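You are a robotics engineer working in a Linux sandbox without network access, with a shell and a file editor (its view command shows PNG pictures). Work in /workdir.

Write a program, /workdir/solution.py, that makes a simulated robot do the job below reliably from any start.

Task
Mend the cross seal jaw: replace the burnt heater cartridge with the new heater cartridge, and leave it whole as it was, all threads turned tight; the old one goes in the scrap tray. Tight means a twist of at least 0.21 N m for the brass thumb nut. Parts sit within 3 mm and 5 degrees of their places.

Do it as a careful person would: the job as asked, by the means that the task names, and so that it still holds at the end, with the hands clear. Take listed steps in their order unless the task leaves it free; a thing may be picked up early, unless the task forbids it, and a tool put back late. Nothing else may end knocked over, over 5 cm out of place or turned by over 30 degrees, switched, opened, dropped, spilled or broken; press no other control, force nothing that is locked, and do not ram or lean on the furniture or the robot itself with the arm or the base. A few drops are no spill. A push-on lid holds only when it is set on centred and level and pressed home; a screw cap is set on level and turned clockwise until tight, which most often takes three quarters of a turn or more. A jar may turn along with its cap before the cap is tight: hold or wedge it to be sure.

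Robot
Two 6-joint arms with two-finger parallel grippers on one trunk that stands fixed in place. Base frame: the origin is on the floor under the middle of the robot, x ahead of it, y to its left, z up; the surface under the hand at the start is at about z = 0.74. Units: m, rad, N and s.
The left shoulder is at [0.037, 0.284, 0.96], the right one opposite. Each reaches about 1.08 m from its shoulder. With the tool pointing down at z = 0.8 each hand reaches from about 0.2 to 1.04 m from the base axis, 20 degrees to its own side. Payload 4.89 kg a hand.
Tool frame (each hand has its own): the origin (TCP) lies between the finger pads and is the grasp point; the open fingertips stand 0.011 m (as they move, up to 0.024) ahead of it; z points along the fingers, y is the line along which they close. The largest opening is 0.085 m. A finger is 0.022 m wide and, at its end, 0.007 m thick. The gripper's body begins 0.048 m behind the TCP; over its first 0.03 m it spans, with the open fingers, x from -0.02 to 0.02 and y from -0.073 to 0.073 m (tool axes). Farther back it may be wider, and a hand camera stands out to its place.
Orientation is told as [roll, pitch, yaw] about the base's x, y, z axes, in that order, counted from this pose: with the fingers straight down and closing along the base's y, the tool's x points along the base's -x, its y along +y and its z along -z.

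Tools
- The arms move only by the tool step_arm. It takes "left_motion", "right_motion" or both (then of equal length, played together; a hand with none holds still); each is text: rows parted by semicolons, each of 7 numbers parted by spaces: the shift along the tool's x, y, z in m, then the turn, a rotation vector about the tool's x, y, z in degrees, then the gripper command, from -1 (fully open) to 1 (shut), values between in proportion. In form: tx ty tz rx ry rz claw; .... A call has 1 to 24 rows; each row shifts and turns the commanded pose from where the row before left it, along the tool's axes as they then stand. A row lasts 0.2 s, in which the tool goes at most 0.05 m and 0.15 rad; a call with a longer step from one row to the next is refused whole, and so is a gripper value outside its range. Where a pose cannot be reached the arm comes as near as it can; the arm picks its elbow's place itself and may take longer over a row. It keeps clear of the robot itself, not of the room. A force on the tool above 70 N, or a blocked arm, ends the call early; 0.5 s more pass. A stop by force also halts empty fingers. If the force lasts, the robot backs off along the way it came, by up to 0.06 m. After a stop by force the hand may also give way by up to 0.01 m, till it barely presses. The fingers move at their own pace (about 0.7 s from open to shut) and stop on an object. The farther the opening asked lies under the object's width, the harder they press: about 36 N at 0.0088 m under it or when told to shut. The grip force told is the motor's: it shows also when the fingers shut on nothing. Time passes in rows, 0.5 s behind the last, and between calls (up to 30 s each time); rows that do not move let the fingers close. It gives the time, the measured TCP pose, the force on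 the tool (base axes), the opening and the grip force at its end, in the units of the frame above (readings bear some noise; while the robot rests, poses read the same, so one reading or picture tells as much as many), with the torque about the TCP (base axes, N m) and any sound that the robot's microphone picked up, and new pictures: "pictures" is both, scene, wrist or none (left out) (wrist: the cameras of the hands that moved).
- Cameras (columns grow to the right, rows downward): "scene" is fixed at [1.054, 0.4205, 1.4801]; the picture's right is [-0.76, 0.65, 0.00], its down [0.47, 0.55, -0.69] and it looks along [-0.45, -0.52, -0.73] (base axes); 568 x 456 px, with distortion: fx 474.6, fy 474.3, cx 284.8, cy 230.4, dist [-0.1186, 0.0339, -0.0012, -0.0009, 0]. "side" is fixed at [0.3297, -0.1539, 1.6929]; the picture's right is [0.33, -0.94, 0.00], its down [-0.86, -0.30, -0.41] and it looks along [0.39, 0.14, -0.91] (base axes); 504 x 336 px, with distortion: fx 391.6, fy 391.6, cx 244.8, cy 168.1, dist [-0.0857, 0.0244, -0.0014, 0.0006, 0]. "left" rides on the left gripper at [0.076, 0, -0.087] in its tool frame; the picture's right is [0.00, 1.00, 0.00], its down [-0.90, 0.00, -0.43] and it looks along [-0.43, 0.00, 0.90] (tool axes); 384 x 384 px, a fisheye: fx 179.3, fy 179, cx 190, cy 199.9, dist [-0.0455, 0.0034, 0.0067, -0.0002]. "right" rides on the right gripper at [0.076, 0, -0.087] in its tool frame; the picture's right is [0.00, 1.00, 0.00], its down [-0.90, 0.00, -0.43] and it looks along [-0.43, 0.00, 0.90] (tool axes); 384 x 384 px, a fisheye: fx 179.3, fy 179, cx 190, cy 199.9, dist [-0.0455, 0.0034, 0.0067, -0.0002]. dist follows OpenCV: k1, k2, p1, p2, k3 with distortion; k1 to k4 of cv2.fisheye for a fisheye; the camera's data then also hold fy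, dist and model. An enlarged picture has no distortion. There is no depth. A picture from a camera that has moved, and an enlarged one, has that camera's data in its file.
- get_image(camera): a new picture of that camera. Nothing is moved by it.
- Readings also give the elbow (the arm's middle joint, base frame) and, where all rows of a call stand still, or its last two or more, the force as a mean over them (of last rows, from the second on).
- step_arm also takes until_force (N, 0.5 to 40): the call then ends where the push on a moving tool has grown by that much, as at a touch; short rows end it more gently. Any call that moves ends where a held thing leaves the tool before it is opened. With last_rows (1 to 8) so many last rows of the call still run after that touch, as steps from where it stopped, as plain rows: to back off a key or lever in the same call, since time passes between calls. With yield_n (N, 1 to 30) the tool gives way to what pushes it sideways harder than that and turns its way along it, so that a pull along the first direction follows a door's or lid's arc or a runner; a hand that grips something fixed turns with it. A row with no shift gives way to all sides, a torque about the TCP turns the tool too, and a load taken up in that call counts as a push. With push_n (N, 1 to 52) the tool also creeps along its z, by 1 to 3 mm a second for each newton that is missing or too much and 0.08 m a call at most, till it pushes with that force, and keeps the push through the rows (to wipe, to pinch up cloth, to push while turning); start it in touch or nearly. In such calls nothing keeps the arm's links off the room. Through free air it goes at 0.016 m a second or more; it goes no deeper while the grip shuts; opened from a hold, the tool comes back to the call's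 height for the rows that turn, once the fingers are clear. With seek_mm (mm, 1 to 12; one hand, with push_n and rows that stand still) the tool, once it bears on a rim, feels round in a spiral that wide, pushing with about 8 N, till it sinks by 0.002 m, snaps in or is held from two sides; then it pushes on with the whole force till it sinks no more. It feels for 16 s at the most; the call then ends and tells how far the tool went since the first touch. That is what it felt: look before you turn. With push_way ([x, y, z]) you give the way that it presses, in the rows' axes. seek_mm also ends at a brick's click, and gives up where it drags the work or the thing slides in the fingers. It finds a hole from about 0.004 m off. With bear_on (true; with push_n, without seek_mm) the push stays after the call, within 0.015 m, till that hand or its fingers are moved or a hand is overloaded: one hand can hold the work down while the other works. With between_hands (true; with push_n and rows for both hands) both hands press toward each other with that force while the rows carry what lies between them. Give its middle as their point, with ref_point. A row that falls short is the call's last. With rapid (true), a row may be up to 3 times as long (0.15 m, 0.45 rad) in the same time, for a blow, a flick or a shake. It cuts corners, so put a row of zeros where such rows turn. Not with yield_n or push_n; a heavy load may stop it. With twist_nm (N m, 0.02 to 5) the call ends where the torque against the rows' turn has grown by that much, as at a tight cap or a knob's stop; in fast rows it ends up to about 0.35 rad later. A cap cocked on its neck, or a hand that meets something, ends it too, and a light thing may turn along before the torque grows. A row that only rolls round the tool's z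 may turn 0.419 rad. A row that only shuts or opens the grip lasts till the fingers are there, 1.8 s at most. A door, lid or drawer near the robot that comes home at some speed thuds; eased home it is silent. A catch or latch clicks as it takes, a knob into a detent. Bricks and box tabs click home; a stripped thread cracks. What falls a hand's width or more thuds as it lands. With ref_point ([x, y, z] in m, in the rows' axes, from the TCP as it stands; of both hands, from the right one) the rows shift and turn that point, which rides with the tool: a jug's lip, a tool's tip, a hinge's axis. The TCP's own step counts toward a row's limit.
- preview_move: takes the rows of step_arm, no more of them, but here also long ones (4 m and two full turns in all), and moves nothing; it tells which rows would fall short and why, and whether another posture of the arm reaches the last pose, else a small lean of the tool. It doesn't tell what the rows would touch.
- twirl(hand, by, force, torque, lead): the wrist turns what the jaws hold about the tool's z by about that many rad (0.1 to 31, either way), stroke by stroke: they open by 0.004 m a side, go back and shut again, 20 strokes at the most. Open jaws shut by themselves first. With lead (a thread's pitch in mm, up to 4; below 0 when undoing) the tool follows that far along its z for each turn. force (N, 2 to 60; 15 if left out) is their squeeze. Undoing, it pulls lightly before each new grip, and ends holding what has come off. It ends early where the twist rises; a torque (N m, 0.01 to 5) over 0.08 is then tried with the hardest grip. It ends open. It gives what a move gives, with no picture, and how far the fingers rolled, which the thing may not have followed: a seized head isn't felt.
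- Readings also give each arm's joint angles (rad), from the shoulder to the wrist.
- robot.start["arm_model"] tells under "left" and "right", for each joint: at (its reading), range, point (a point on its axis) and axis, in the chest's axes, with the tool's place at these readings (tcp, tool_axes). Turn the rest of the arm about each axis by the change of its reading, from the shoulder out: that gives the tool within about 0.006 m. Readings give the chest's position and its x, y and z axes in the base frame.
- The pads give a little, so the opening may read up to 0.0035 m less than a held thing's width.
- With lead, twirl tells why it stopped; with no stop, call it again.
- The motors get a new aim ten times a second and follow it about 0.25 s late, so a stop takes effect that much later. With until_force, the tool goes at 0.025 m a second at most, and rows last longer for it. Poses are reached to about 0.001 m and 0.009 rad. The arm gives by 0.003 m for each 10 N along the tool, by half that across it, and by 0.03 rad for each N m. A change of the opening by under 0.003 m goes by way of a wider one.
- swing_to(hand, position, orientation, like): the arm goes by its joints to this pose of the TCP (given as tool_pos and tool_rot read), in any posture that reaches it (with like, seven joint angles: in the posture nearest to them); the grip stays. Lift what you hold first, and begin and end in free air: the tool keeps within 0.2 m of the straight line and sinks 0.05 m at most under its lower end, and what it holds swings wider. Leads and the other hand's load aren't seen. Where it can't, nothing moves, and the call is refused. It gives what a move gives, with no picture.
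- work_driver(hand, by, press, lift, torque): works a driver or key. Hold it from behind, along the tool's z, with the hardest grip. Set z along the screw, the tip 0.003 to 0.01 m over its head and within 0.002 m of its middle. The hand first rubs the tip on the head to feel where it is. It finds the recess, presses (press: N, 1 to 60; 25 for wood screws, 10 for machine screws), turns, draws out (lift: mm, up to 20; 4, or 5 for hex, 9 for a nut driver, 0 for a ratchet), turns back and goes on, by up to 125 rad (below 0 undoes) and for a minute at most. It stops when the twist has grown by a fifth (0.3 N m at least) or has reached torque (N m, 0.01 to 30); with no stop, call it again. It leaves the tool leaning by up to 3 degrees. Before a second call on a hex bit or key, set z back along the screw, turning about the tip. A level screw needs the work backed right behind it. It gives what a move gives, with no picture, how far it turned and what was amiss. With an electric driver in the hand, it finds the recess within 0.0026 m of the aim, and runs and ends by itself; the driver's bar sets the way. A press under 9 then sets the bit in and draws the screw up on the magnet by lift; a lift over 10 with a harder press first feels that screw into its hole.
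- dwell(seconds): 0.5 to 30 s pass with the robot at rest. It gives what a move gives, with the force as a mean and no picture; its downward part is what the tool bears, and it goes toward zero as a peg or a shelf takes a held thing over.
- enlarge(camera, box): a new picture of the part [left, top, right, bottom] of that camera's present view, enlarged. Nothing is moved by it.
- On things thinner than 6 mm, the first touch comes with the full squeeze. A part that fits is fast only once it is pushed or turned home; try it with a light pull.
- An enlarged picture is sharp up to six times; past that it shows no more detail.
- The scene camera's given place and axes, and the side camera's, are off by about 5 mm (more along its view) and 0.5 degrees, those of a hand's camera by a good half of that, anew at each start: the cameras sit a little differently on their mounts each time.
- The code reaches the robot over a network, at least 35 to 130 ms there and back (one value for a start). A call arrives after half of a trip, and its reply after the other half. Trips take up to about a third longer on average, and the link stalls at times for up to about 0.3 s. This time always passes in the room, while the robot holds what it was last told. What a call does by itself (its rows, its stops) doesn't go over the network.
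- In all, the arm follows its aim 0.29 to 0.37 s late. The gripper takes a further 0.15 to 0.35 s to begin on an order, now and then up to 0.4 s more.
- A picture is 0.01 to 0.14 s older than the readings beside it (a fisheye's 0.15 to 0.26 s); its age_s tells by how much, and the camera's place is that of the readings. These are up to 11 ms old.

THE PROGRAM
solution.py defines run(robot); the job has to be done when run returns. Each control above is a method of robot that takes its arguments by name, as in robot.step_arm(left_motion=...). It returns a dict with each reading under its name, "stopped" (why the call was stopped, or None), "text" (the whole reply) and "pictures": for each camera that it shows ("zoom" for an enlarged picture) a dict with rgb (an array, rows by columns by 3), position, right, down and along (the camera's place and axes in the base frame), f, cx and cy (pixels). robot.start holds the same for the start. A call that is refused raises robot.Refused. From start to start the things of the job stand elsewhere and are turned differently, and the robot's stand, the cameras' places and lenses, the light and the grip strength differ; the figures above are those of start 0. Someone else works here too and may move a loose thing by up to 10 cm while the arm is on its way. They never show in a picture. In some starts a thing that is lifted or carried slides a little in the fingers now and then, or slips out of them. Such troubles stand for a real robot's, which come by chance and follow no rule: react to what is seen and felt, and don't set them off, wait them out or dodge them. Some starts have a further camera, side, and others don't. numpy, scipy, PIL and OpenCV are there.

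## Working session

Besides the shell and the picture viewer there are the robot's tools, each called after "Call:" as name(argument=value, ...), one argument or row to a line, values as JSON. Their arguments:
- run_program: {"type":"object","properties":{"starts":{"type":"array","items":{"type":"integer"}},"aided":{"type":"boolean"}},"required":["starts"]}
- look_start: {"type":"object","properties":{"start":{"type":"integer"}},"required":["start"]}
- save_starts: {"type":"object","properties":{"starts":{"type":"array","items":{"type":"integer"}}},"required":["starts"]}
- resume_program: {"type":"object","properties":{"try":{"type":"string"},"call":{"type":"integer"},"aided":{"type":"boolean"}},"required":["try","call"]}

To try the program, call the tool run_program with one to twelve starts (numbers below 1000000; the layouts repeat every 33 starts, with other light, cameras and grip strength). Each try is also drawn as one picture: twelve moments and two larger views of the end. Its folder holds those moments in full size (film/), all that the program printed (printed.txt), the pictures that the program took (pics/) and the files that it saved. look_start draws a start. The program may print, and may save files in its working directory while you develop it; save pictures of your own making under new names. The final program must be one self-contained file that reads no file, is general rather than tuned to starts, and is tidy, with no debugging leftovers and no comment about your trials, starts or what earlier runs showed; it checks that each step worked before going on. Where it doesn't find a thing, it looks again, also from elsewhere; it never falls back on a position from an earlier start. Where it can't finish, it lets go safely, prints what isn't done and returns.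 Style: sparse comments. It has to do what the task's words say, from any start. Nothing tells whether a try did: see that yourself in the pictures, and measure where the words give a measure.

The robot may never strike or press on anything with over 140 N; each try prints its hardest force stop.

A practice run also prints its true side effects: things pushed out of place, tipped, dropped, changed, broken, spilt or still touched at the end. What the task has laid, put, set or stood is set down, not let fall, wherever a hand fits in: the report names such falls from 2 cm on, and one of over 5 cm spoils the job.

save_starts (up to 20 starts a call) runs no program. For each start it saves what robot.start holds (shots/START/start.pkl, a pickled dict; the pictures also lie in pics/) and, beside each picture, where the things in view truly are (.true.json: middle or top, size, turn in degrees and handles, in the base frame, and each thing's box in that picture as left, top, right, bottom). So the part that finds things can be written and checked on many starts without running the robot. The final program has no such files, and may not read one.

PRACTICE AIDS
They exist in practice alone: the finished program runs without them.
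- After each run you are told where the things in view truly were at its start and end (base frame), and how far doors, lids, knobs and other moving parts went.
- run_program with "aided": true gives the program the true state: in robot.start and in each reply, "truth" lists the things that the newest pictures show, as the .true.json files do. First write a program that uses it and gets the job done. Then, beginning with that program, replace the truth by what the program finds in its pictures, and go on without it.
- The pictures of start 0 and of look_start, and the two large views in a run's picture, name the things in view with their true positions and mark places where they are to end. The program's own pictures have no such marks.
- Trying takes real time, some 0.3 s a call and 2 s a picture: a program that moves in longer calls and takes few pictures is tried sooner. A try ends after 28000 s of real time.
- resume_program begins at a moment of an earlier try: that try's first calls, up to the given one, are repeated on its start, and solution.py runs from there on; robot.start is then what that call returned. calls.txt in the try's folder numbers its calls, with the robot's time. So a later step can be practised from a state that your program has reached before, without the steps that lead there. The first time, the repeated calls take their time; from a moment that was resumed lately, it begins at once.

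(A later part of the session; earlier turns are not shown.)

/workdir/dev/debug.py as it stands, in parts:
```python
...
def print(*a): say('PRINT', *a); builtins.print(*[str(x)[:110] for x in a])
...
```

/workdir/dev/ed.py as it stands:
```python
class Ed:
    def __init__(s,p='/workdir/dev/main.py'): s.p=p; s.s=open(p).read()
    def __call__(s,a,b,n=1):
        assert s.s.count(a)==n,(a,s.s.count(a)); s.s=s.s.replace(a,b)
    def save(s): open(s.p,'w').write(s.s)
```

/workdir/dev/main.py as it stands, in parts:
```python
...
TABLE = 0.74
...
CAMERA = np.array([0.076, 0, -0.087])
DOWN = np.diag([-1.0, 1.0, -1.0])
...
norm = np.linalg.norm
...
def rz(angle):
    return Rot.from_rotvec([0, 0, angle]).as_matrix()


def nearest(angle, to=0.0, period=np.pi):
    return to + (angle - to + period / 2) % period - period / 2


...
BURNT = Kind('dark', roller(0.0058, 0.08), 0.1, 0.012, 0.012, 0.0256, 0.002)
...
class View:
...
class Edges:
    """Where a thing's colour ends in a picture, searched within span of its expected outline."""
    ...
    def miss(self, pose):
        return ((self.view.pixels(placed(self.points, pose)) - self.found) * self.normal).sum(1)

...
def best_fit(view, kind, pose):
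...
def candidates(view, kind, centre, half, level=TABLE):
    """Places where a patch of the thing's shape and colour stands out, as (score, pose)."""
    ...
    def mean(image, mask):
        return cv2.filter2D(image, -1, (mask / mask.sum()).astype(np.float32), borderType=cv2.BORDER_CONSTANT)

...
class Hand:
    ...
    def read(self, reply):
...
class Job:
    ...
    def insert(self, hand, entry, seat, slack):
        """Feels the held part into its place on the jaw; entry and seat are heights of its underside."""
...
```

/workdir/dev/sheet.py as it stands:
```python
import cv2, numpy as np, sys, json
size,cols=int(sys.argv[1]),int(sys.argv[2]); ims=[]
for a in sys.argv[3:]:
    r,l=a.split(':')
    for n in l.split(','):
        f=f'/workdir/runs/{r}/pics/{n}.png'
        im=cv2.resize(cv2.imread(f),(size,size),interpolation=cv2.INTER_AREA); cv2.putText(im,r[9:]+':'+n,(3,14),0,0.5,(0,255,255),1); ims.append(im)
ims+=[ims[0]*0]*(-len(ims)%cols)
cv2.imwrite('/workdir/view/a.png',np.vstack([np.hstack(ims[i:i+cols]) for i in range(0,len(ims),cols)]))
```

```bash
cd /workdir; for d in runs/055_*; do echo -n "$(basename $d):$(grep -c twirl $d/calls.txt) "; done; echo; awk '$4!="step_arm"{printf "%s:%s:%s ", $1,$2,substr($4,1,2)}' runs/055_start2079/calls.txt; echo; ls runs/055_start2079/pics | grep png | tr '\n' ' '; echo; ls runs/055_start2079/film
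python3 - <<'EOF'
import cv2, glob, numpy as np
ims=[]
for d in sorted(glob.glob('/workdir/runs/055_*')):
    fs=sorted(f for f in glob.glob(d+'/film/*') if f.endswith(('png','jpg')))
    im=cv2.resize(cv2.imread(fs[11]),(400,320),interpolation=cv2.INTER_AREA); cv2.putText(im,d[-4:],(4,18),0,0.6,(0,255,255),2); ims.append(im)
cv2.imwrite('/workdir/view/ends055.png',np.vstack([np.hstack(ims[i:i+4]) for i in (0,4,8)]))
EOF
```

```text
055_start2072:2 055_start2073:2 055_start2074:2 055_start2075:2 055_start2076:2 055_start2077:2 055_start2078:2 055_start2079:2 055_start2080:2 055_start2081:2 055_start2082:2 055_start2083:2 
3:4.3:ge 6:8.9:en 11:17.8:ge 13:20.2:ge 15:23.4:en 17:25.2:en 19:27.7:en 21:30.1:en 23:32.9:en 25:35.3:en 28:39.0:en 30:41.5:en 33:46.2:en 36:50.9:ge 38:54.6:en 40:56.6:en 43:60.9:en 89:161.4:en 135:259.9:en 153:284.1:en 171:308.3:en 191:335.4:en 212:366.6:en 214:369.2:ge 216:372.6:en 219:377.5:en 222:382.2:ge 224:386.5:en 226:389.5:en 228:392.7:ge 230:397.0:en 233:403.2:en 236:407.9:ge 238:412.3:en 240:416.4:en 242:419.4:ge 244:423.5:en 247:428.5:en 250:433.4:ge 253:439.1:en 256:444.8:en 259:449.5:en 285:494.3:en 287:496.9:ge 289:500.3:en 291:504.3:en 293:507.7:ge 295:511.8:en 297:515.8:en 299:518.6:ge 302:524.3:en 304:527.9:en 307:533.1:ge 309:537.5:en 311:541.5:en 313:544.8:ge 315:548.9:en 318:553.8:en 321:558.7:ge 324:564.4:en 326:568.0:en 351:611.5:en 353:614.1:ge 355:617.4:en 357:621.2:en 359:624.6:ge 361:628.7:en 363:632.7:en 365:635.5:ge 368:641.4:en 370:644.8:en 373:650.0:ge 375:654.4:en 377:658.2:en 379:661.2:ge 381:665.1:en 384:670.0:en 387:674.8:ge 390:680.5:en 393:686.0:en 396:690.7:en 422:734.6:en 424:737.2:ge 426:740.5:en 428:744.4:en 430:747.8:ge 432:751.9:en 434:755.8:en 436:758.6:ge 439:764.3:en 441:767.9:en 444:773.1:ge 446:777.9:en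 448:781.2:en 450:784.0:ge 452:788.0:en 455:792.9:en 458:797.9:ge 460:801.9:en 463:807.5:en 465:810.1:en 492:855.5:en 505:873.4:en 514:884.6:en 519:893.4:en 532:911.3:en 555:942.5:en 567:957.5:en 586:982.1:en 597:996.4:en 607:1009.8:en 620:1025.9:en 632:1042.5:en 643:1057.4:en 680:1150.8:tw 692:1167.7:en 703:1182.8:en 742:1282.1:tw 
000_left.png 000_right.png 000_scene.png 000_side.png 003_right.png 007_zoom.png 014_left.png 016_left.png 019_zoom.png 021_zoom.png 023_zoom.png 026_zoom.png 028_zoom.png 031_zoom.png 034_zoom.png 037_zoom.png 040_zoom.png 044_left.png 047_zoom.png 049_zoom.png 053_zoom.png 113_zoom.png 167_zoom.png 187_zoom.png 207_zoom.png 228_zoom.png 251_zoom.png 253_right.png 255_zoom.png 258_zoom.png 261_right.png 264_zoom.png 266_zoom.png 268_right.png 270_zoom.png 273_zoom.png 277_right.png 279_zoom.png 281_zoom.png 283_right.png 285_zoom.png 288_zoom.png 292_right.png 295_zoom.png 298_zoom.png 301_zoom.png 329_zoom.png 331_right.png 333_zoom.png 335_zoom.png 338_right.png 340_zoom.png 342_zoom.png 344_right.png 347_zoom.png 349_zoom.png 352_right.png 355_zoom.png 357_zoom.png 359_right.png 361_zoom.png 364_zoom.png 367_right.png 370_zoom.png 373_zoom.png 399_zoom.png 401_right.png 403_zoom.png 405_zoom.png 407_right.png 409_zoom.png 412_zoom.png 414_right.png 417_zoom.png 419_zoom.png 422_right.png 424_zoom.png 426_zoom.png 428_right.png 430_zoom.png 434_zoom.png 437_right.png 440_zoom.png 443_zoom.png 446_zoom.png 473_zoom.png 475_right.png 477_zoom.png 480_zoom.png 482_right.png 484_zoom.png 486_zoom.png 488_right.png 491_zoom.png 493_zoom.png 496_right.png 498_zoom.png 500_zoom.png 503_right.png 505_zoom.png 508_zoom.png 511_right.png 513_zoom.png 516_zoom.png 518_zoom.png 546_zoom.png 560_zoom.png 569_zoom.png 574_zoom.png 587_zoom.png 611_zoom.png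 623_zoom.png 643_zoom.png 654_zoom.png 664_zoom.png 678_zoom.png 690_zoom.png 701_zoom.png 752_zoom.png 763_zoom.png 
00_0s.png
01_48s.png
02_84s.png
03_142s.png
04_198s.png
05_308s.png
06_430s.png
07_633s.png
08_744s.png
09_916s.png
10_1072s.png
11_1297s.png
```

View /workdir/view/ends055.png

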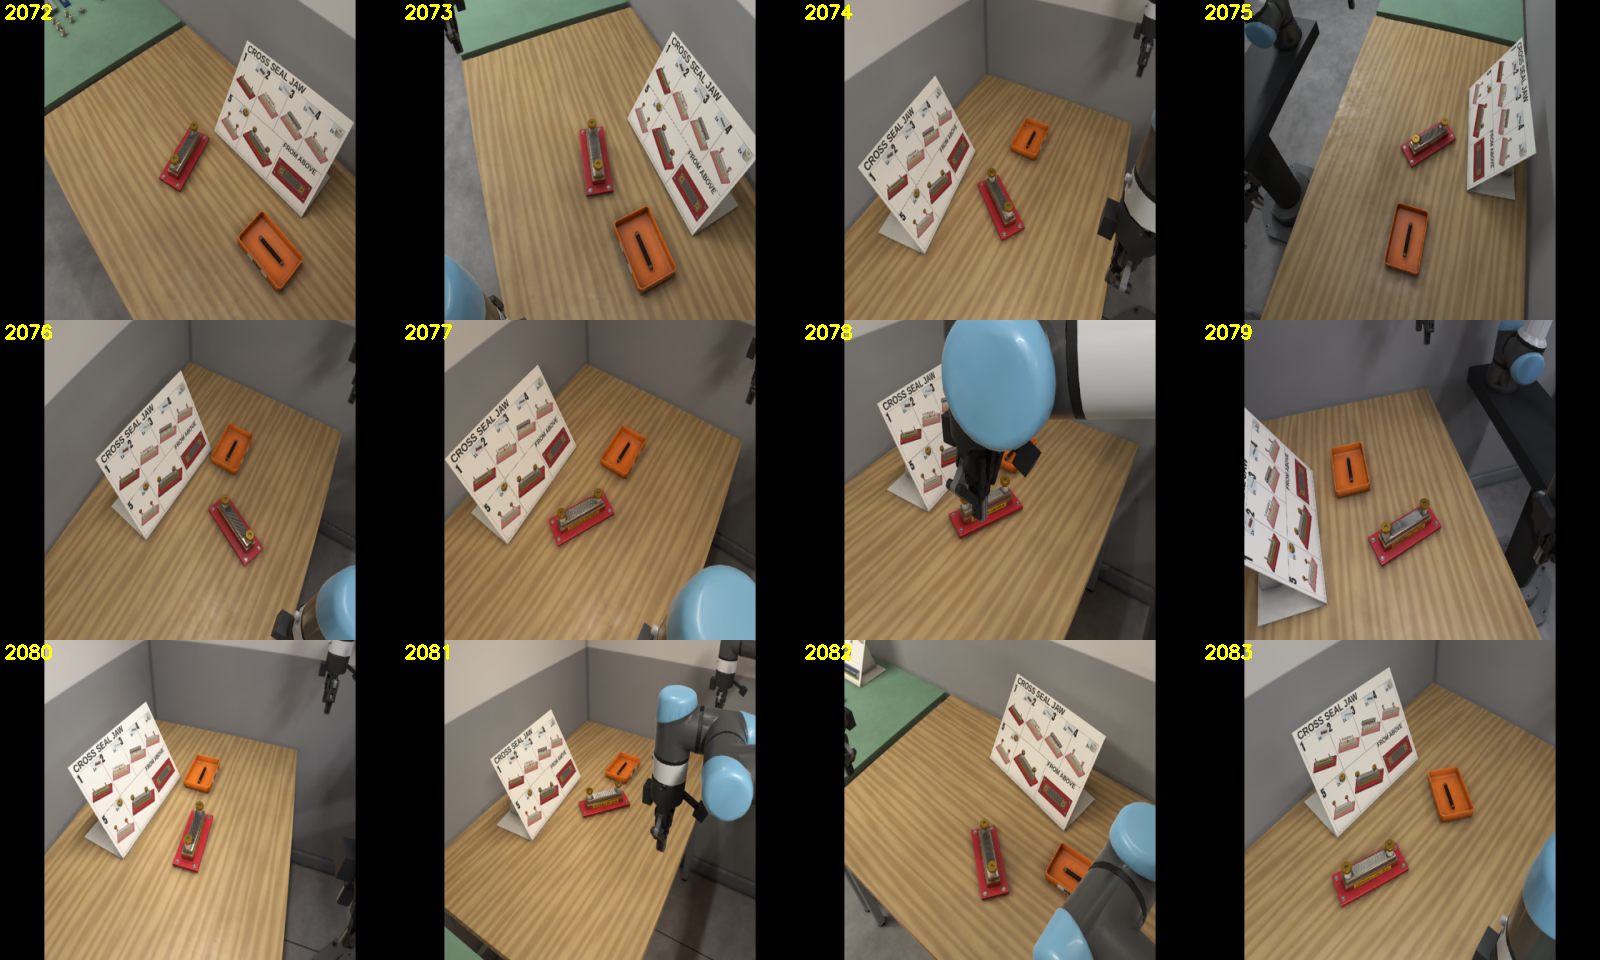

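```bash
cd /workdir; mkdir -p keep; cp -r runs/055_start2079/pics keep/p2079; cp -r runs/055_start2083/pics keep/p2083; cp -r runs/055_start2075/pics keep/p2075; python3 dev/sheet.py 300 4 055_start2079:003_right,251_zoom,253_right,255_zoom,329_zoom,333_zoom,399_zoom,403_zoom,473_zoom,477_zoom,546_zoom,560_zoom; cat runs/055_start2079/pics/251_zoom.json
```

```text
{"position": [0.5586, -0.1563, 0.9578], "right": [-0.2694, 0.963, 0.0013], "down": [0.8677, 0.2422, 0.4341], "along": [0.4177, 0.118, -0.9008], "f": 538.0, "cx": 199.2, "cy": 259.4, "age_s": 0.192}
```

View /workdir/view/a.png

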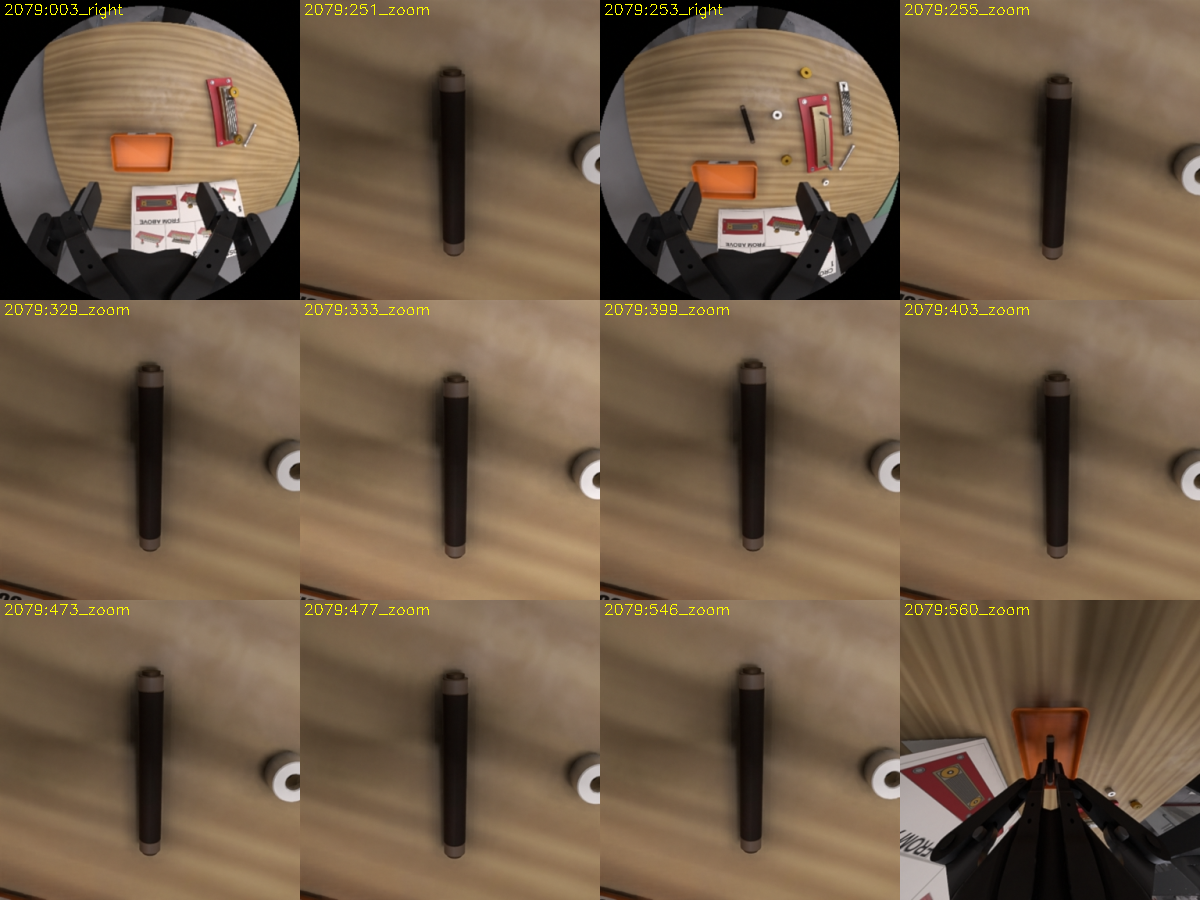

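```bash
cd /workdir; nproc; cat > /tmp/collect.py <<'EOF'
import glob, pickle, sys, json, numpy as np, cv2
sys.path.insert(0,'/workdir/dev')
from main import *
out=[]
for f in sorted(glob.glob('/workdir/runs/*/log.pkl')):
    try: L=pickle.load(open(f,'rb'))
    except Exception: continue
    for ft in L.get('fits',[]):
        if ft['kind'] in (['BURNT'],'BURNT'):
            v=L['views'][ft['view']]
            t=[t for t in v['truth'] if 'burnt heater' in t['name'] and 'centre' in t and 'goal' not in t['name']]
            t=t[0] if t else None
            there=bool(t) and norm(np.array(t['centre'][:2])-ft['start'][:2])<0.012 and t['centre'][2]<0.749
            away=bool(v['truth']) and (not t or norm(np.array(t['centre'][:2])-ft['start'][:2])>0.04)
            if there or away: out.append(dict(src=f.split('/')[-2]+':%d'%ft['view'],v={k:v[k] for k in('pic','pos','rot','width','mount','wood')},start=ft['start'],true=t if there else None,kind='pos' if there else 'neg'))
def load(d,n):
    j=json.load(open(f'{d}/{n}.json')); pic={k:(np.array(x) if isinstance(x,list) else x) for k,x in j.items()}
    pic['rgb']=cv2.imread(f'{d}/{n}.png')[...,::-1].copy()
    y=pic['right']/norm(pic['right']); rot=rz(np.arctan2(-y[0],y[1]))@DOWN
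    return dict(pic=pic,pos=pic['position']-rot@CAMERA,rot=rot,width=0.085,mount=np.zeros(6))
d='/workdir/keep/p2079'
wood=np.median(load(d,'003_right')['pic']['rgb'][60:220,100:280].astype(np.float32)+4,(0,1))
for n in '251 255 329 333 399 403 473 477 546'.split():
    v=load(d,n+'_zoom'); v['wood']=wood
    out.append(dict(src='2079:'+n,v=v,start=np.r_[v['pos'][:2],TABLE,np.arctan2(-v['rot'][0,1],v['rot'][1,1])],true=None,kind='hard'))
for n in '258 264 266 270 273 279 281 285 288 295 298 335 340 342 347 349 355 357 361 364 370'.split():
    v=load(d,n+'_zoom'); v['wood']=wood
    out.append(dict(src='2079:'+n,v=v,start=np.r_[v['pos'][:2],TABLE,np.arctan2(-v['rot'][0,1],v['rot'][1,1])],true=None,kind='neg'))
pickle.dump(out,open('/tmp/burnt.pkl','wb'))
from collections import Counter; print(Counter(o['kind'] for o in out))
EOF
python3 /tmp/collect.py
cat > /tmp/evb.py <<'EOF'
import pickle, sys, numpy as np, types
sys.path.insert(0,'/workdir/dev')
import main as M
from main import *
np.set_printoptions(precision=2,suppress=True,linewidth=200)
data=pickle.load(open('/tmp/burnt.pkl','rb'))
orig=View.likeness
variants={'now':lambda v:(0.8-v)/0.4,'lin.8/.6':lambda v:(0.8-v)/0.6,'lin.7/.45':lambda v:(0.7-v)/0.45,'log':lambda v:np.log(0.8/v)/1.3,'log1.1':lambda v:np.log(0.75/v)/1.1}
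for name,f in variants.items():
    View.likeness=lambda s,c,f=f: np.clip(f((s.rgb/s.wood).mean(-1)),-0.2,1.2).astype(np.float32) if c=='dark' else orig(s,c)
    res={'pos':[],'neg':[],'hard':[]}; err=[]; ends=[]
    for o in data:
        view=View(o['v']['pic'],types.SimpleNamespace(**o['v']))
        p,q=best_fit(view,BURNT,np.array(o['start'],float)); res[o['kind']].append(q)
        if o['kind']=='hard':
            e=Edges(view,BURNT,p,0.004); m=np.abs(e.miss(p)); ends.append([(m<0.002).sum()/e.expected]+[x@(m<0.004) for x in e.ends])
        if o['true'] and q>0.62: err.append([*((p[:3]-o['true']['centre'])@rz(p[3]))[:2]*1000,np.degrees(nearest(p[3]-np.radians(o['true']['yaw'])))])
    err=np.array(err)
    print(name,'\n pos low',np.sort(res['pos'])[:10],'\n neg high',np.sort(res['neg'])[-6:],'\n hard',np.array(res['hard']),'outline/near/far',np.mean(ends,0),'\n err mean',err.mean(0),'sd',err.std(0),'max',np.abs(err).max(0))
EOF
python3 /tmp/evb.py
```

```text
2
Counter({'pos': 79, 'neg': 48, 'hard': 9})
now 
 pos low [0.44 0.74 0.75 0.76 0.76 0.76 0.77 0.78 0.78 0.79] 
 neg high [0.4  0.4  0.41 0.44 0.44 0.44] 
 hard [0.59 0.54 0.58 0.58 0.54 0.53 0.56 0.56 0.59] outline/near/far [0.56 0.73 1.  ] 
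 err mean [ 1.45 -0.55 -0.05] sd [2.33 1.49 0.3 ] max [6.14 4.77 0.74]
lin.8/.6 
 pos low [0.81 0.81 0.81 0.92 0.93 0.94 0.94 0.94 0.94 0.95] 
 neg high [0.26 0.26 0.31 0.4  0.44 0.44] 
 hard [0.71 0.64 0.65 0.71 0.74 0.71 0.65 0.72 0.66] outline/near/far [0.69 1.   1.  ] 
 err mean [ 1.52 -0.55 -0.03] sd [2.32 1.49 0.3 ] max [6.28 4.76 0.75]
lin.7/.45 
 pos low [0.81 0.82 0.82 0.94 0.94 0.95 0.96 0.96 0.96 0.97] 
 neg high [0.22 0.24 0.27 0.29 0.44 0.44] 
 hard [0.69 0.64 0.64 0.71 0.72 0.7  0.65 0.69 0.65] outline/near/far [0.68 1.   1.  ] 
 err mean [ 1.52 -0.56 -0.03] sd [2.31 1.49 0.3 ] max [6.28 4.77 0.74]
log 
 pos low [0.89 0.93 0.94 0.94 0.97 0.97 0.97 0.99 1.   1.  ] 
 neg high [0.22 0.22 0.23 0.29 0.4  0.44] 
 hard [0.86 0.8  0.81 0.88 0.9  0.87 0.82 0.81 0.84] outline/near/far [0.84 1.   1.  ] 
 err mean [ 1.58 -0.55 -0.02] sd [2.32 1.49 0.3 ] max [6.4  4.75 0.76]
log1.1 
 pos low [0.82 0.85 0.9  0.94 0.94 0.97 0.97 0.97 0.97 0.99] 
 neg high [0.26 0.28 0.29 0.4  0.44 0.44] 
 hard [0.78 0.74 0.72 0.78 0.81 0.78 0.72 0.78 0.78] outline/near/far [0.76 1.   1.  ] 
 err mean [ 1.58 -0.56 -0.02] sd [2.31 1.49 0.3 ] max [6.4  4.76 0.76]
```

```bash
cd /workdir; cat > /tmp/evc.py <<'EOF'
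import glob, pickle, sys, numpy as np, types
sys.path.insert(0,'/workdir/dev')
from main import *
np.set_printoptions(precision=2,suppress=True,linewidth=200)
data=[]
for f in sorted(glob.glob('/workdir/runs/*/log.pkl')):
    try: L=pickle.load(open(f,'rb'))
    except Exception: continue
    k=0
    for v in L['views']:
        t=[t for t in v['truth'] if 'burnt heater' in t['name'] and 'centre' in t and 'goal' not in t['name']]
        if t and v['pos'][2]>0.94 and t[0]['centre'][2]<0.775 and norm(np.array(t[0]['centre'][:2])-v['pos'][:2])<0.3 and k<4:
            data.append((f.split('/')[-2],v,t[0])); k+=1
print(len(data))
orig=View.likeness
variants={'now':lambda v:(0.8-v)/0.4,'log1.3':lambda v:np.log(0.8/v)/1.3,'log1.5':lambda v:np.log(0.8/v)/1.5}
rows=[]
for src,v,t in data:
    row='%s z%.3f d%.2f'%(src,t['centre'][2],norm(np.array(t['centre'][:2])-v['pos'][:2]))
    for name,f in variants.items():
        View.likeness=lambda s,c,f=f: np.clip(f((s.rgb/s.wood).mean(-1)),-0.2,1.2).astype(np.float32) if c=='dark' else orig(s,c)
        view=View(v['pic'],types.SimpleNamespace(**v))
        c=[(s,p) for s,p in candidates(view,BURNT,view.pos,0.45) if 0.5<p[0]<1.0 and -0.4<p[1]<0.5]
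        hit=[s for s,p in c if norm(p[:2]-t['centre'][:2])<0.025]; other=[s for s,p in c if norm(p[:2]-t['centre'][:2])>=0.025]
        row+=' | %s %.2f/%.2f'%(name,max(hit,default=0),max(other,default=0))
    print(row)
EOF
python3 /tmp/evc.py; sed -i "s/^variants=.*/variants={'log1.3':lambda v:np.log(0.8\/v)\/1.3,'log1.5':lambda v:np.log(0.8\/v)\/1.5}/" /tmp/evb.py; python3 /tmp/evb.py
```

```text
35
020_start0 z0.747 d0.06 | now 0.73/0.27 | log1.3 0.52/0.00 | log1.5 0.45/0.00
026_start1014 z0.750 d0.17 | now 0.44/0.31 | log1.3 0.31/0.00 | log1.5 0.21/0.00
026_start994 z0.746 d0.00 | now 0.64/0.22 | log1.3 0.65/0.00 | log1.5 0.60/0.00
026_start994 z0.746 d0.27 | now 0.72/0.37 | log1.3 0.50/0.00 | log1.5 0.42/0.00
026_start994 z0.746 d0.09 | now 0.69/0.23 | log1.3 0.52/0.00 | log1.5 0.44/0.00
026_start994 z0.746 d0.08 | now 0.63/0.35 | log1.3 0.55/0.00 | log1.5 0.49/0.00
026_start999 z0.747 d0.04 | now 0.71/0.00 | log1.3 0.61/0.00 | log1.5 0.53/0.00
028_start1011 z0.750 d0.25 | now 0.22/0.24 | log1.3 0.00/0.00 | log1.5 0.00/0.00
028_start1014 z0.751 d0.03 | now 0.43/0.43 | log1.3 0.26/0.00 | log1.5 0.00/0.00
028_start1014 z0.751 d0.02 | now 0.44/0.44 | log1.3 0.21/0.00 | log1.5 0.00/0.00
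034_start1004 z0.750 d0.29 | now 0.44/0.26 | log1.3 0.23/0.00 | log1.5 0.00/0.00
034_start1004 z0.750 d0.17 | now 0.42/0.00 | log1.3 0.23/0.00 | log1.5 0.00/0.00
034_start1004 z0.750 d0.18 | now 0.42/0.00 | log1.3 0.00/0.00 | log1.5 0.00/0.00
034_start1007 z0.747 d0.09 | now 0.58/0.26 | log1.3 0.47/0.00 | log1.5 0.40/0.00
034_start1007 z0.750 d0.27 | now 0.00/0.29 | log1.3 0.00/0.00 | log1.5 0.00/0.00
034_start1007 z0.750 d0.24 | now 0.00/0.00 | log1.3 0.00/0.00 | log1.5 0.00/0.00
034_start1007 z0.750 d0.23 | now 0.00/0.24 | log1.3 0.00/0.00 | log1.5 0.00/0.00
034_start1011 z0.751 d0.29 | now 0.00/0.26 | log1.3 0.00/0.00 | log1.5 0.00/0.00
038_start1002 z0.750 d0.27 | now 0.00/0.26 | log1.3 0.00/0.00 | log1.5 0.00/0.00
038_start1002 z0.750 d0.29 | now 0.00/0.40 | log1.3 0.00/0.00 | log1.5 0.00/0.00
038_start1002 z0.750 d0.19 | now 0.34/0.00 | log1.3 0.00/0.00 | log1.5 0.00/0.00
038_start1002 z0.750 d0.22 | now 0.39/0.30 | log1.3 0.00/0.00 | log1.5 0.00/0.00
038_start1003 z0.750 d0.23 | now 0.00/0.38 | log1.3 0.00/0.22 | log1.5 0.00/0.00
038_start1005 z0.750 d0.29 | now 0.44/0.27 | log1.3 0.21/0.00 | log1.5 0.00/0.00
042_start2003 z0.750 d0.25 | now 0.46/0.49 | log1.3 0.33/0.21 | log1.5 0.24/0.00
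042_start2003 z0.750 d0.17 | now 0.25/0.00 | log1.3 0.00/0.00 | log1.5 0.00/0.00
042_start2003 z0.750 d0.19 | now 0.49/0.32 | log1.3 0.39/0.00 | log1.5 0.31/0.00
042_start2003 z0.750 d0.19 | now 0.46/0.37 | log1.3 0.34/0.00 | log1.5 0.27/0.00
042_start2012 z0.750 d0.29 | now 0.44/0.31 | log1.3 0.31/0.00 | log1.5 0.22/0.00
042_start2012 z0.750 d0.25 | now 0.50/0.00 | log1.3 0.38/0.00 | log1.5 0.29/0.00
042_start2016 z0.750 d0.28 | now 0.00/0.00 | log1.3 0.00/0.00 | log1.5 0.00/0.00
042_start2016 z0.750 d0.28 | now 0.00/0.00 | log1.3 0.00/0.00 | log1.5 0.00/0.00
042_start2018 z0.750 d0.25 | now 0.46/0.22 | log1.3 0.32/0.00 | log1.5 0.22/0.00
042_start2021 z0.751 d0.05 | now 0.51/0.40 | log1.3 0.35/0.00 | log1.5 0.27/0.00
047_start2004 z0.751 d0.29 | now 0.46/0.27 | log1.3 0.26/0.00 | log1.5 0.00/0.00
log1.3 
 pos low [0.89 0.93 0.94 0.94 0.97 0.97 0.97 0.99 1.   1.  ] 
 neg high [0.22 0.22 0.23 0.29 0.4  0.44] 
 hard [0.86 0.8  0.81 0.88 0.9  0.87 0.82 0.81 0.84] outline/near/far [0.84 1.   1.  ] 
 err mean [ 1.58 -0.55 -0.02] sd [2.32 1.49 0.3 ] max [6.4  4.75 0.76]
log1.5 
 pos low [0.94 0.94 0.97 0.97 0.97 0.98 0.99 1.   1.   1.  ] 
 neg high [0.2  0.22 0.23 0.28 0.4  0.44] 
 hard [0.94 0.92 0.94 0.94 0.94 0.93 0.94 0.9  0.93] outline/near/far [0.93 1.   1.  ] 
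 err mean [ 1.58 -0.55 -0.02] sd [2.32 1.49 0.3 ] max [6.39 4.75 0.76]
```

```bash
cd /workdir; awk '$4!="step_arm" && $1>190{printf "%s:%s:%s ", $1,$2,substr($4,1,2)}' runs/055_start2083/calls.txt; echo; ls keep/p2083 | grep png | sed 's/.png//' | awk -F_ '$1>215' | tr '\n' ','; echo; awk '$4!="step_arm" && $1>190{printf "%s:%s:%s ", $1,$2,substr($4,1,2)}' runs/055_start2075/calls.txt; echo;  ls keep/p2075 | grep png | sed 's/.png//' | awk -F_ '$1>215' | tr '\n' ','
```

```text
193:347.0:en 210:369.8:en 213:374.0:ge 216:379.1:en 218:382.4:en 221:387.4:ge 224:393.2:en 227:398.4:en 229:401.2:ge 232:406.7:en 234:410.0:en 237:415.1:ge 240:420.3:en 242:423.3:en 245:429.1:ge 247:434.3:en 249:439.1:ge 252:445.6:en 254:448.9:en 272:478.9:en 275:483.0:ge 278:488.0:en 280:491.2:en 283:496.3:ge 285:500.4:en 287:504.1:ge 289:508.4:ge 292:513.6:en 294:516.6:en 297:522.3:ge 300:528.0:en 303:534.2:en 305:538.0:ge 308:544.2:en 310:547.6:en 337:589.2:en 340:593.3:ge 343:598.3:en 345:601.5:en 348:606.6:ge 351:612.3:en 354:617.3:en 356:620.0:ge 359:625.5:en 361:628.5:en 364:633.8:ge 367:639.9:en 370:646.1:en 373:651.9:ge 376:657.1:en 379:662.8:en 381:666.6:ge 384:672.7:en 402:702.5:en 405:706.6:ge 408:711.4:en 410:714.1:en 413:719.1:ge 416:724.6:en 419:729.6:en 421:732.4:ge 424:737.6:en 426:740.8:en 429:746.0:ge 432:751.2:en 434:754.1:en 437:760.0:ge 440:765.9:en 443:772.0:en 445:775.9:ge 448:782.1:en 475:824.1:en 478:828.2:ge 481:833.3:en 483:835.3:en 492:848.4:en 514:879.1:en 517:883.3:ge 520:888.4:en 522:890.2:en 543:924.0:en 557:944.5:en 566:956.1:en 571:966.0:en 588:990.8:en 611:1022.0:en 622:1036.9:en 643:1065.2:en 656:1081.5:en 669:1098.1:en 679:1112.0:en 697:1134.4:en 710:1150.9:en 747:1248.6:tw 758:1263.7:en 773:1283.4:en 776:1287.8:ge 778:1290.4:en 780:1292.3:en 792:1309.2:en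 832:1409.3:tw 
230_zoom,248_zoom,252_left,255_zoom,257_zoom,260_left,264_zoom,267_zoom,269_left,272_zoom,274_zoom,278_left,281_zoom,283_zoom,286_left,288_zoom,291_left,294_zoom,296_zoom,315_zoom,318_left,322_zoom,324_zoom,327_left,329_zoom,331_left,333_left,336_zoom,339_zoom,342_left,345_zoom,348_zoom,350_left,354_zoom,356_zoom,384_zoom,387_left,390_zoom,392_zoom,396_left,399_zoom,402_zoom,404_left,407_zoom,409_zoom,412_left,416_zoom,419_zoom,422_left,425_zoom,428_zoom,430_left,433_zoom,452_zoom,455_left,459_zoom,461_zoom,464_left,467_zoom,470_zoom,472_left,475_zoom,477_zoom,480_left,484_zoom,486_zoom,489_left,492_zoom,495_zoom,497_left,500_zoom,528_zoom,531_left,534_zoom,537_zoom,546_zoom,568_zoom,572_left,575_zoom,577_zoom,598_zoom,613_zoom,622_zoom,627_zoom,645_zoom,668_zoom,680_zoom,701_zoom,714_zoom,728_zoom,738_zoom,756_zoom,770_zoom,819_zoom,835_zoom,838_left,840_zoom,842_zoom,854_zoom,
195:362.4:en 221:403.1:en 236:424.1:en 245:436.3:en 250:446.3:en 264:465.8:en 266:468.6:ge 268:472.3:en 270:474.3:en 279:487.2:en 301:519.0:en 303:521.0:en 318:542.4:en 341:576.5:en 352:592.6:en 372:621.2:en 385:638.3:en 399:656.8:en 411:673.2:en 421:687.7:en 432:703.4:en 472:806.1:tw 483:822.0:en 494:837.1:en 575:990.1:tw 
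232_zoom,260_zoom,276_zoom,286_zoom,291_zoom,306_zoom,308_left,310_zoom,312_zoom,322_zoom,345_zoom,347_zoom,363_zoom,387_zoom,398_zoom,419_zoom,433_zoom,447_zoom,460_zoom,470_zoom,482_zoom,536_zoom,547_zoom,
```

```bash
cd /workdir; python3 dev/sheet.py 280 5 055_start2083:248_zoom,252_left,296_zoom,315_zoom,384_zoom,452_zoom,528_zoom,537_zoom,546_zoom,568_zoom 055_start2075:291_zoom,306_zoom,312_zoom,322_zoom,345_zoom
```

```text
(no output)
```

View /workdir/view/a.png

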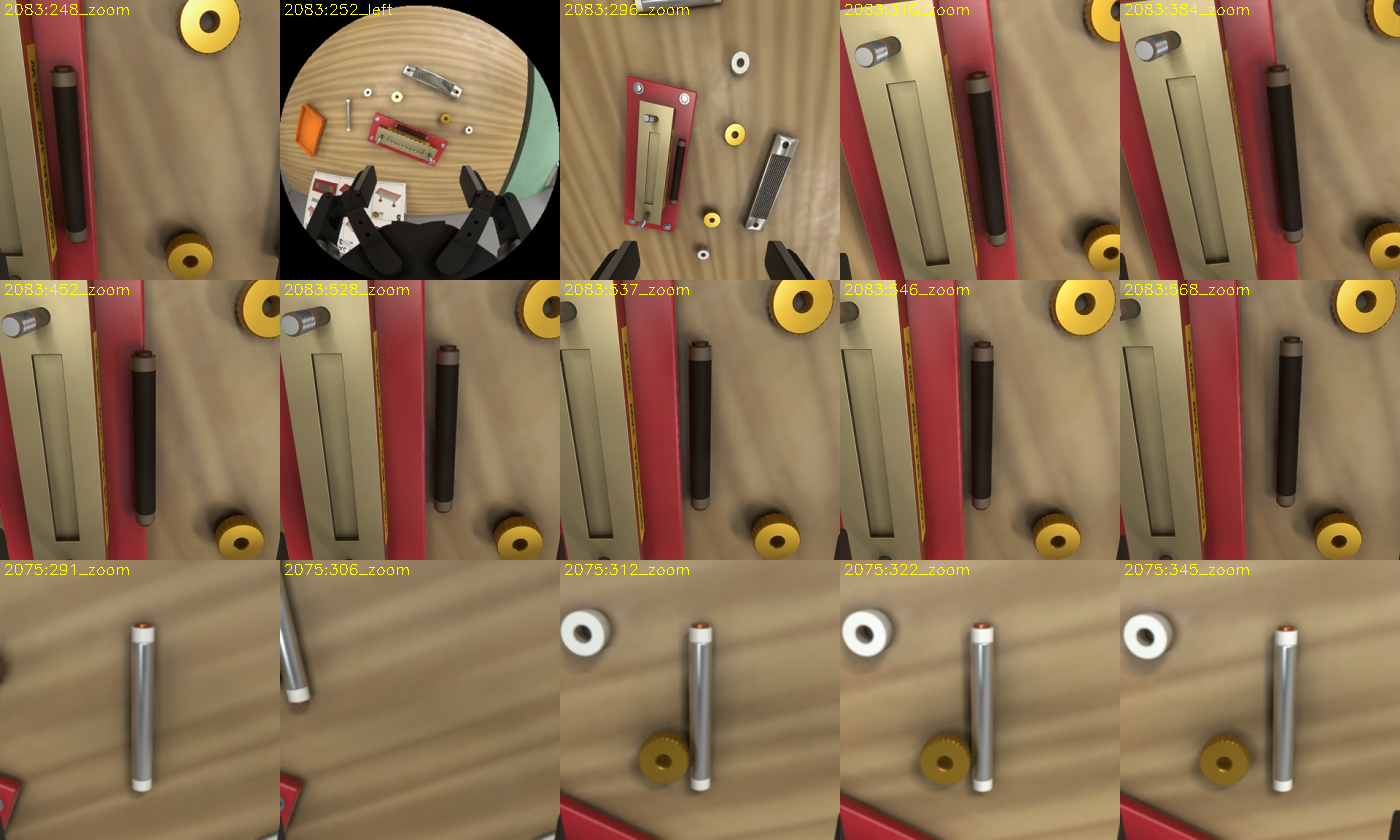

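```bash
cd /workdir/dev; cp main.py main_v9.py
cat > /tmp/e.py <<'EOF'
from ed import Ed
rep=Ed()
rep("dark = (0.8 - (r + g + b) / 3) / 0.4", "dark = np.log(2.4 / (r + g + b)) / 0.7")
rep("return np.clip(value, -0.2, 1.2)", "return np.clip(value, -0.2, 2.6 if colour == 'dark' else 1.2)  # black must stand out from shadow")
rep.save()
EOF
PYTHONPATH=.:$PYTHONPATH python3 /tmp/e.py; diff main_v9.py main.py; cd /workdir
python3 - <<'EOF'
import re
for f in ('/tmp/evb.py','/tmp/evc.py'):
    s=open(f).read()
    s=re.sub(r"^variants=.*$","variants={'old':lambda v:(0.8-v)/0.4,'new':None}",s,flags=re.M)
    s=s.replace("if c=='dark' else","if c=='dark' and f else")
    open(f,'w').write(s)
EOF
python3 /tmp/evb.py; python3 /tmp/evc.py
```

```text
165c165
<         dark = (0.8 - (r + g + b) / 3) / 0.4
---
>         dark = np.log(2.4 / (r + g + b)) / 0.7
172c172
<         return np.clip(value, -0.2, 1.2)
---
>         return np.clip(value, -0.2, 2.6 if colour == 'dark' else 1.2)  # black must stand out from shadow
old 
 pos low [0.44 0.74 0.75 0.76 0.76 0.76 0.77 0.78 0.78 0.79] 
 neg high [0.4  0.4  0.41 0.44 0.44 0.44] 
 hard [0.59 0.54 0.58 0.58 0.54 0.53 0.56 0.56 0.59] outline/near/far [0.56 0.73 1.  ] 
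 err mean [ 1.45 -0.55 -0.05] sd [2.33 1.49 0.3 ] max [6.14 4.77 0.74]
new 
 pos low [0.94 0.94 0.97 0.97 0.97 1.   1.   1.   1.   1.  ] 
 neg high [0.34 0.34 0.4  0.42 0.44 0.44] 
 hard [0.94 0.93 0.94 0.94 0.94 0.94 0.94 0.92 0.94] outline/near/far [0.94 1.   1.  ] 
 err mean [ 1.58 -0.55 -0.03] sd [2.32 1.49 0.3 ] max [6.39 4.75 0.76]
35
020_start0 z0.747 d0.06 | old 0.73/0.27 | new 0.71/0.23
026_start1014 z0.750 d0.17 | old 0.44/0.31 | new 0.45/0.31
026_start994 z0.746 d0.00 | old 0.64/0.22 | new 0.67/0.00
026_start994 z0.746 d0.27 | old 0.72/0.37 | new 0.72/0.32
026_start994 z0.746 d0.09 | old 0.69/0.23 | new 0.69/0.00
026_start994 z0.746 d0.08 | old 0.63/0.35 | new 0.65/0.30
026_start999 z0.747 d0.04 | old 0.71/0.00 | new 0.72/0.00
028_start1011 z0.750 d0.25 | old 0.22/0.24 | new 0.21/0.23
028_start1014 z0.751 d0.03 | old 0.43/0.43 | new 0.45/0.41
028_start1014 z0.751 d0.02 | old 0.44/0.44 | new 0.41/0.43
034_start1004 z0.750 d0.29 | old 0.44/0.26 | new 0.44/0.24
034_start1004 z0.750 d0.17 | old 0.42/0.00 | new 0.41/0.00
034_start1004 z0.750 d0.18 | old 0.42/0.00 | new 0.40/0.00
034_start1007 z0.747 d0.09 | old 0.58/0.26 | new 0.58/0.23
034_start1007 z0.750 d0.27 | old 0.00/0.29 | new 0.00/0.23
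034_start1007 z0.750 d0.24 | old 0.00/0.00 | new 0.00/0.00
034_start1007 z0.750 d0.23 | old 0.00/0.24 | new 0.00/0.20
034_start1011 z0.751 d0.29 | old 0.00/0.26 | new 0.00/0.23
038_start1002 z0.750 d0.27 | old 0.00/0.26 | new 0.00/0.20
038_start1002 z0.750 d0.29 | old 0.00/0.40 | new 0.00/0.37
038_start1002 z0.750 d0.19 | old 0.34/0.00 | new 0.32/0.00
038_start1002 z0.750 d0.22 | old 0.39/0.30 | new 0.38/0.27
038_start1003 z0.750 d0.23 | old 0.00/0.38 | new 0.00/0.37
038_start1005 z0.750 d0.29 | old 0.44/0.27 | new 0.43/0.21
042_start2003 z0.750 d0.25 | old 0.46/0.49 | new 0.47/0.51
042_start2003 z0.750 d0.17 | old 0.25/0.00 | new 0.24/0.00
042_start2003 z0.750 d0.19 | old 0.49/0.32 | new 0.49/0.31
042_start2003 z0.750 d0.19 | old 0.46/0.37 | new 0.47/0.37
042_start2012 z0.750 d0.29 | old 0.44/0.31 | new 0.46/0.25
042_start2012 z0.750 d0.25 | old 0.50/0.00 | new 0.50/0.00
042_start2016 z0.750 d0.28 | old 0.00/0.00 | new 0.00/0.00
042_start2016 z0.750 d0.28 | old 0.00/0.00 | new 0.00/0.00
042_start2018 z0.750 d0.25 | old 0.46/0.22 | new 0.45/0.00
042_start2021 z0.751 d0.05 | old 0.51/0.40 | new 0.53/0.39
047_start2004 z0.751 d0.29 | old 0.46/0.27 | new 0.45/0.26
```

```bash
cd /workdir; rm -rf keep; cp dev/main.py solution.py; cp dev/main.py dev/final_056.py; python3 -c "import solution; print('imports')"
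```

```text
imports
```

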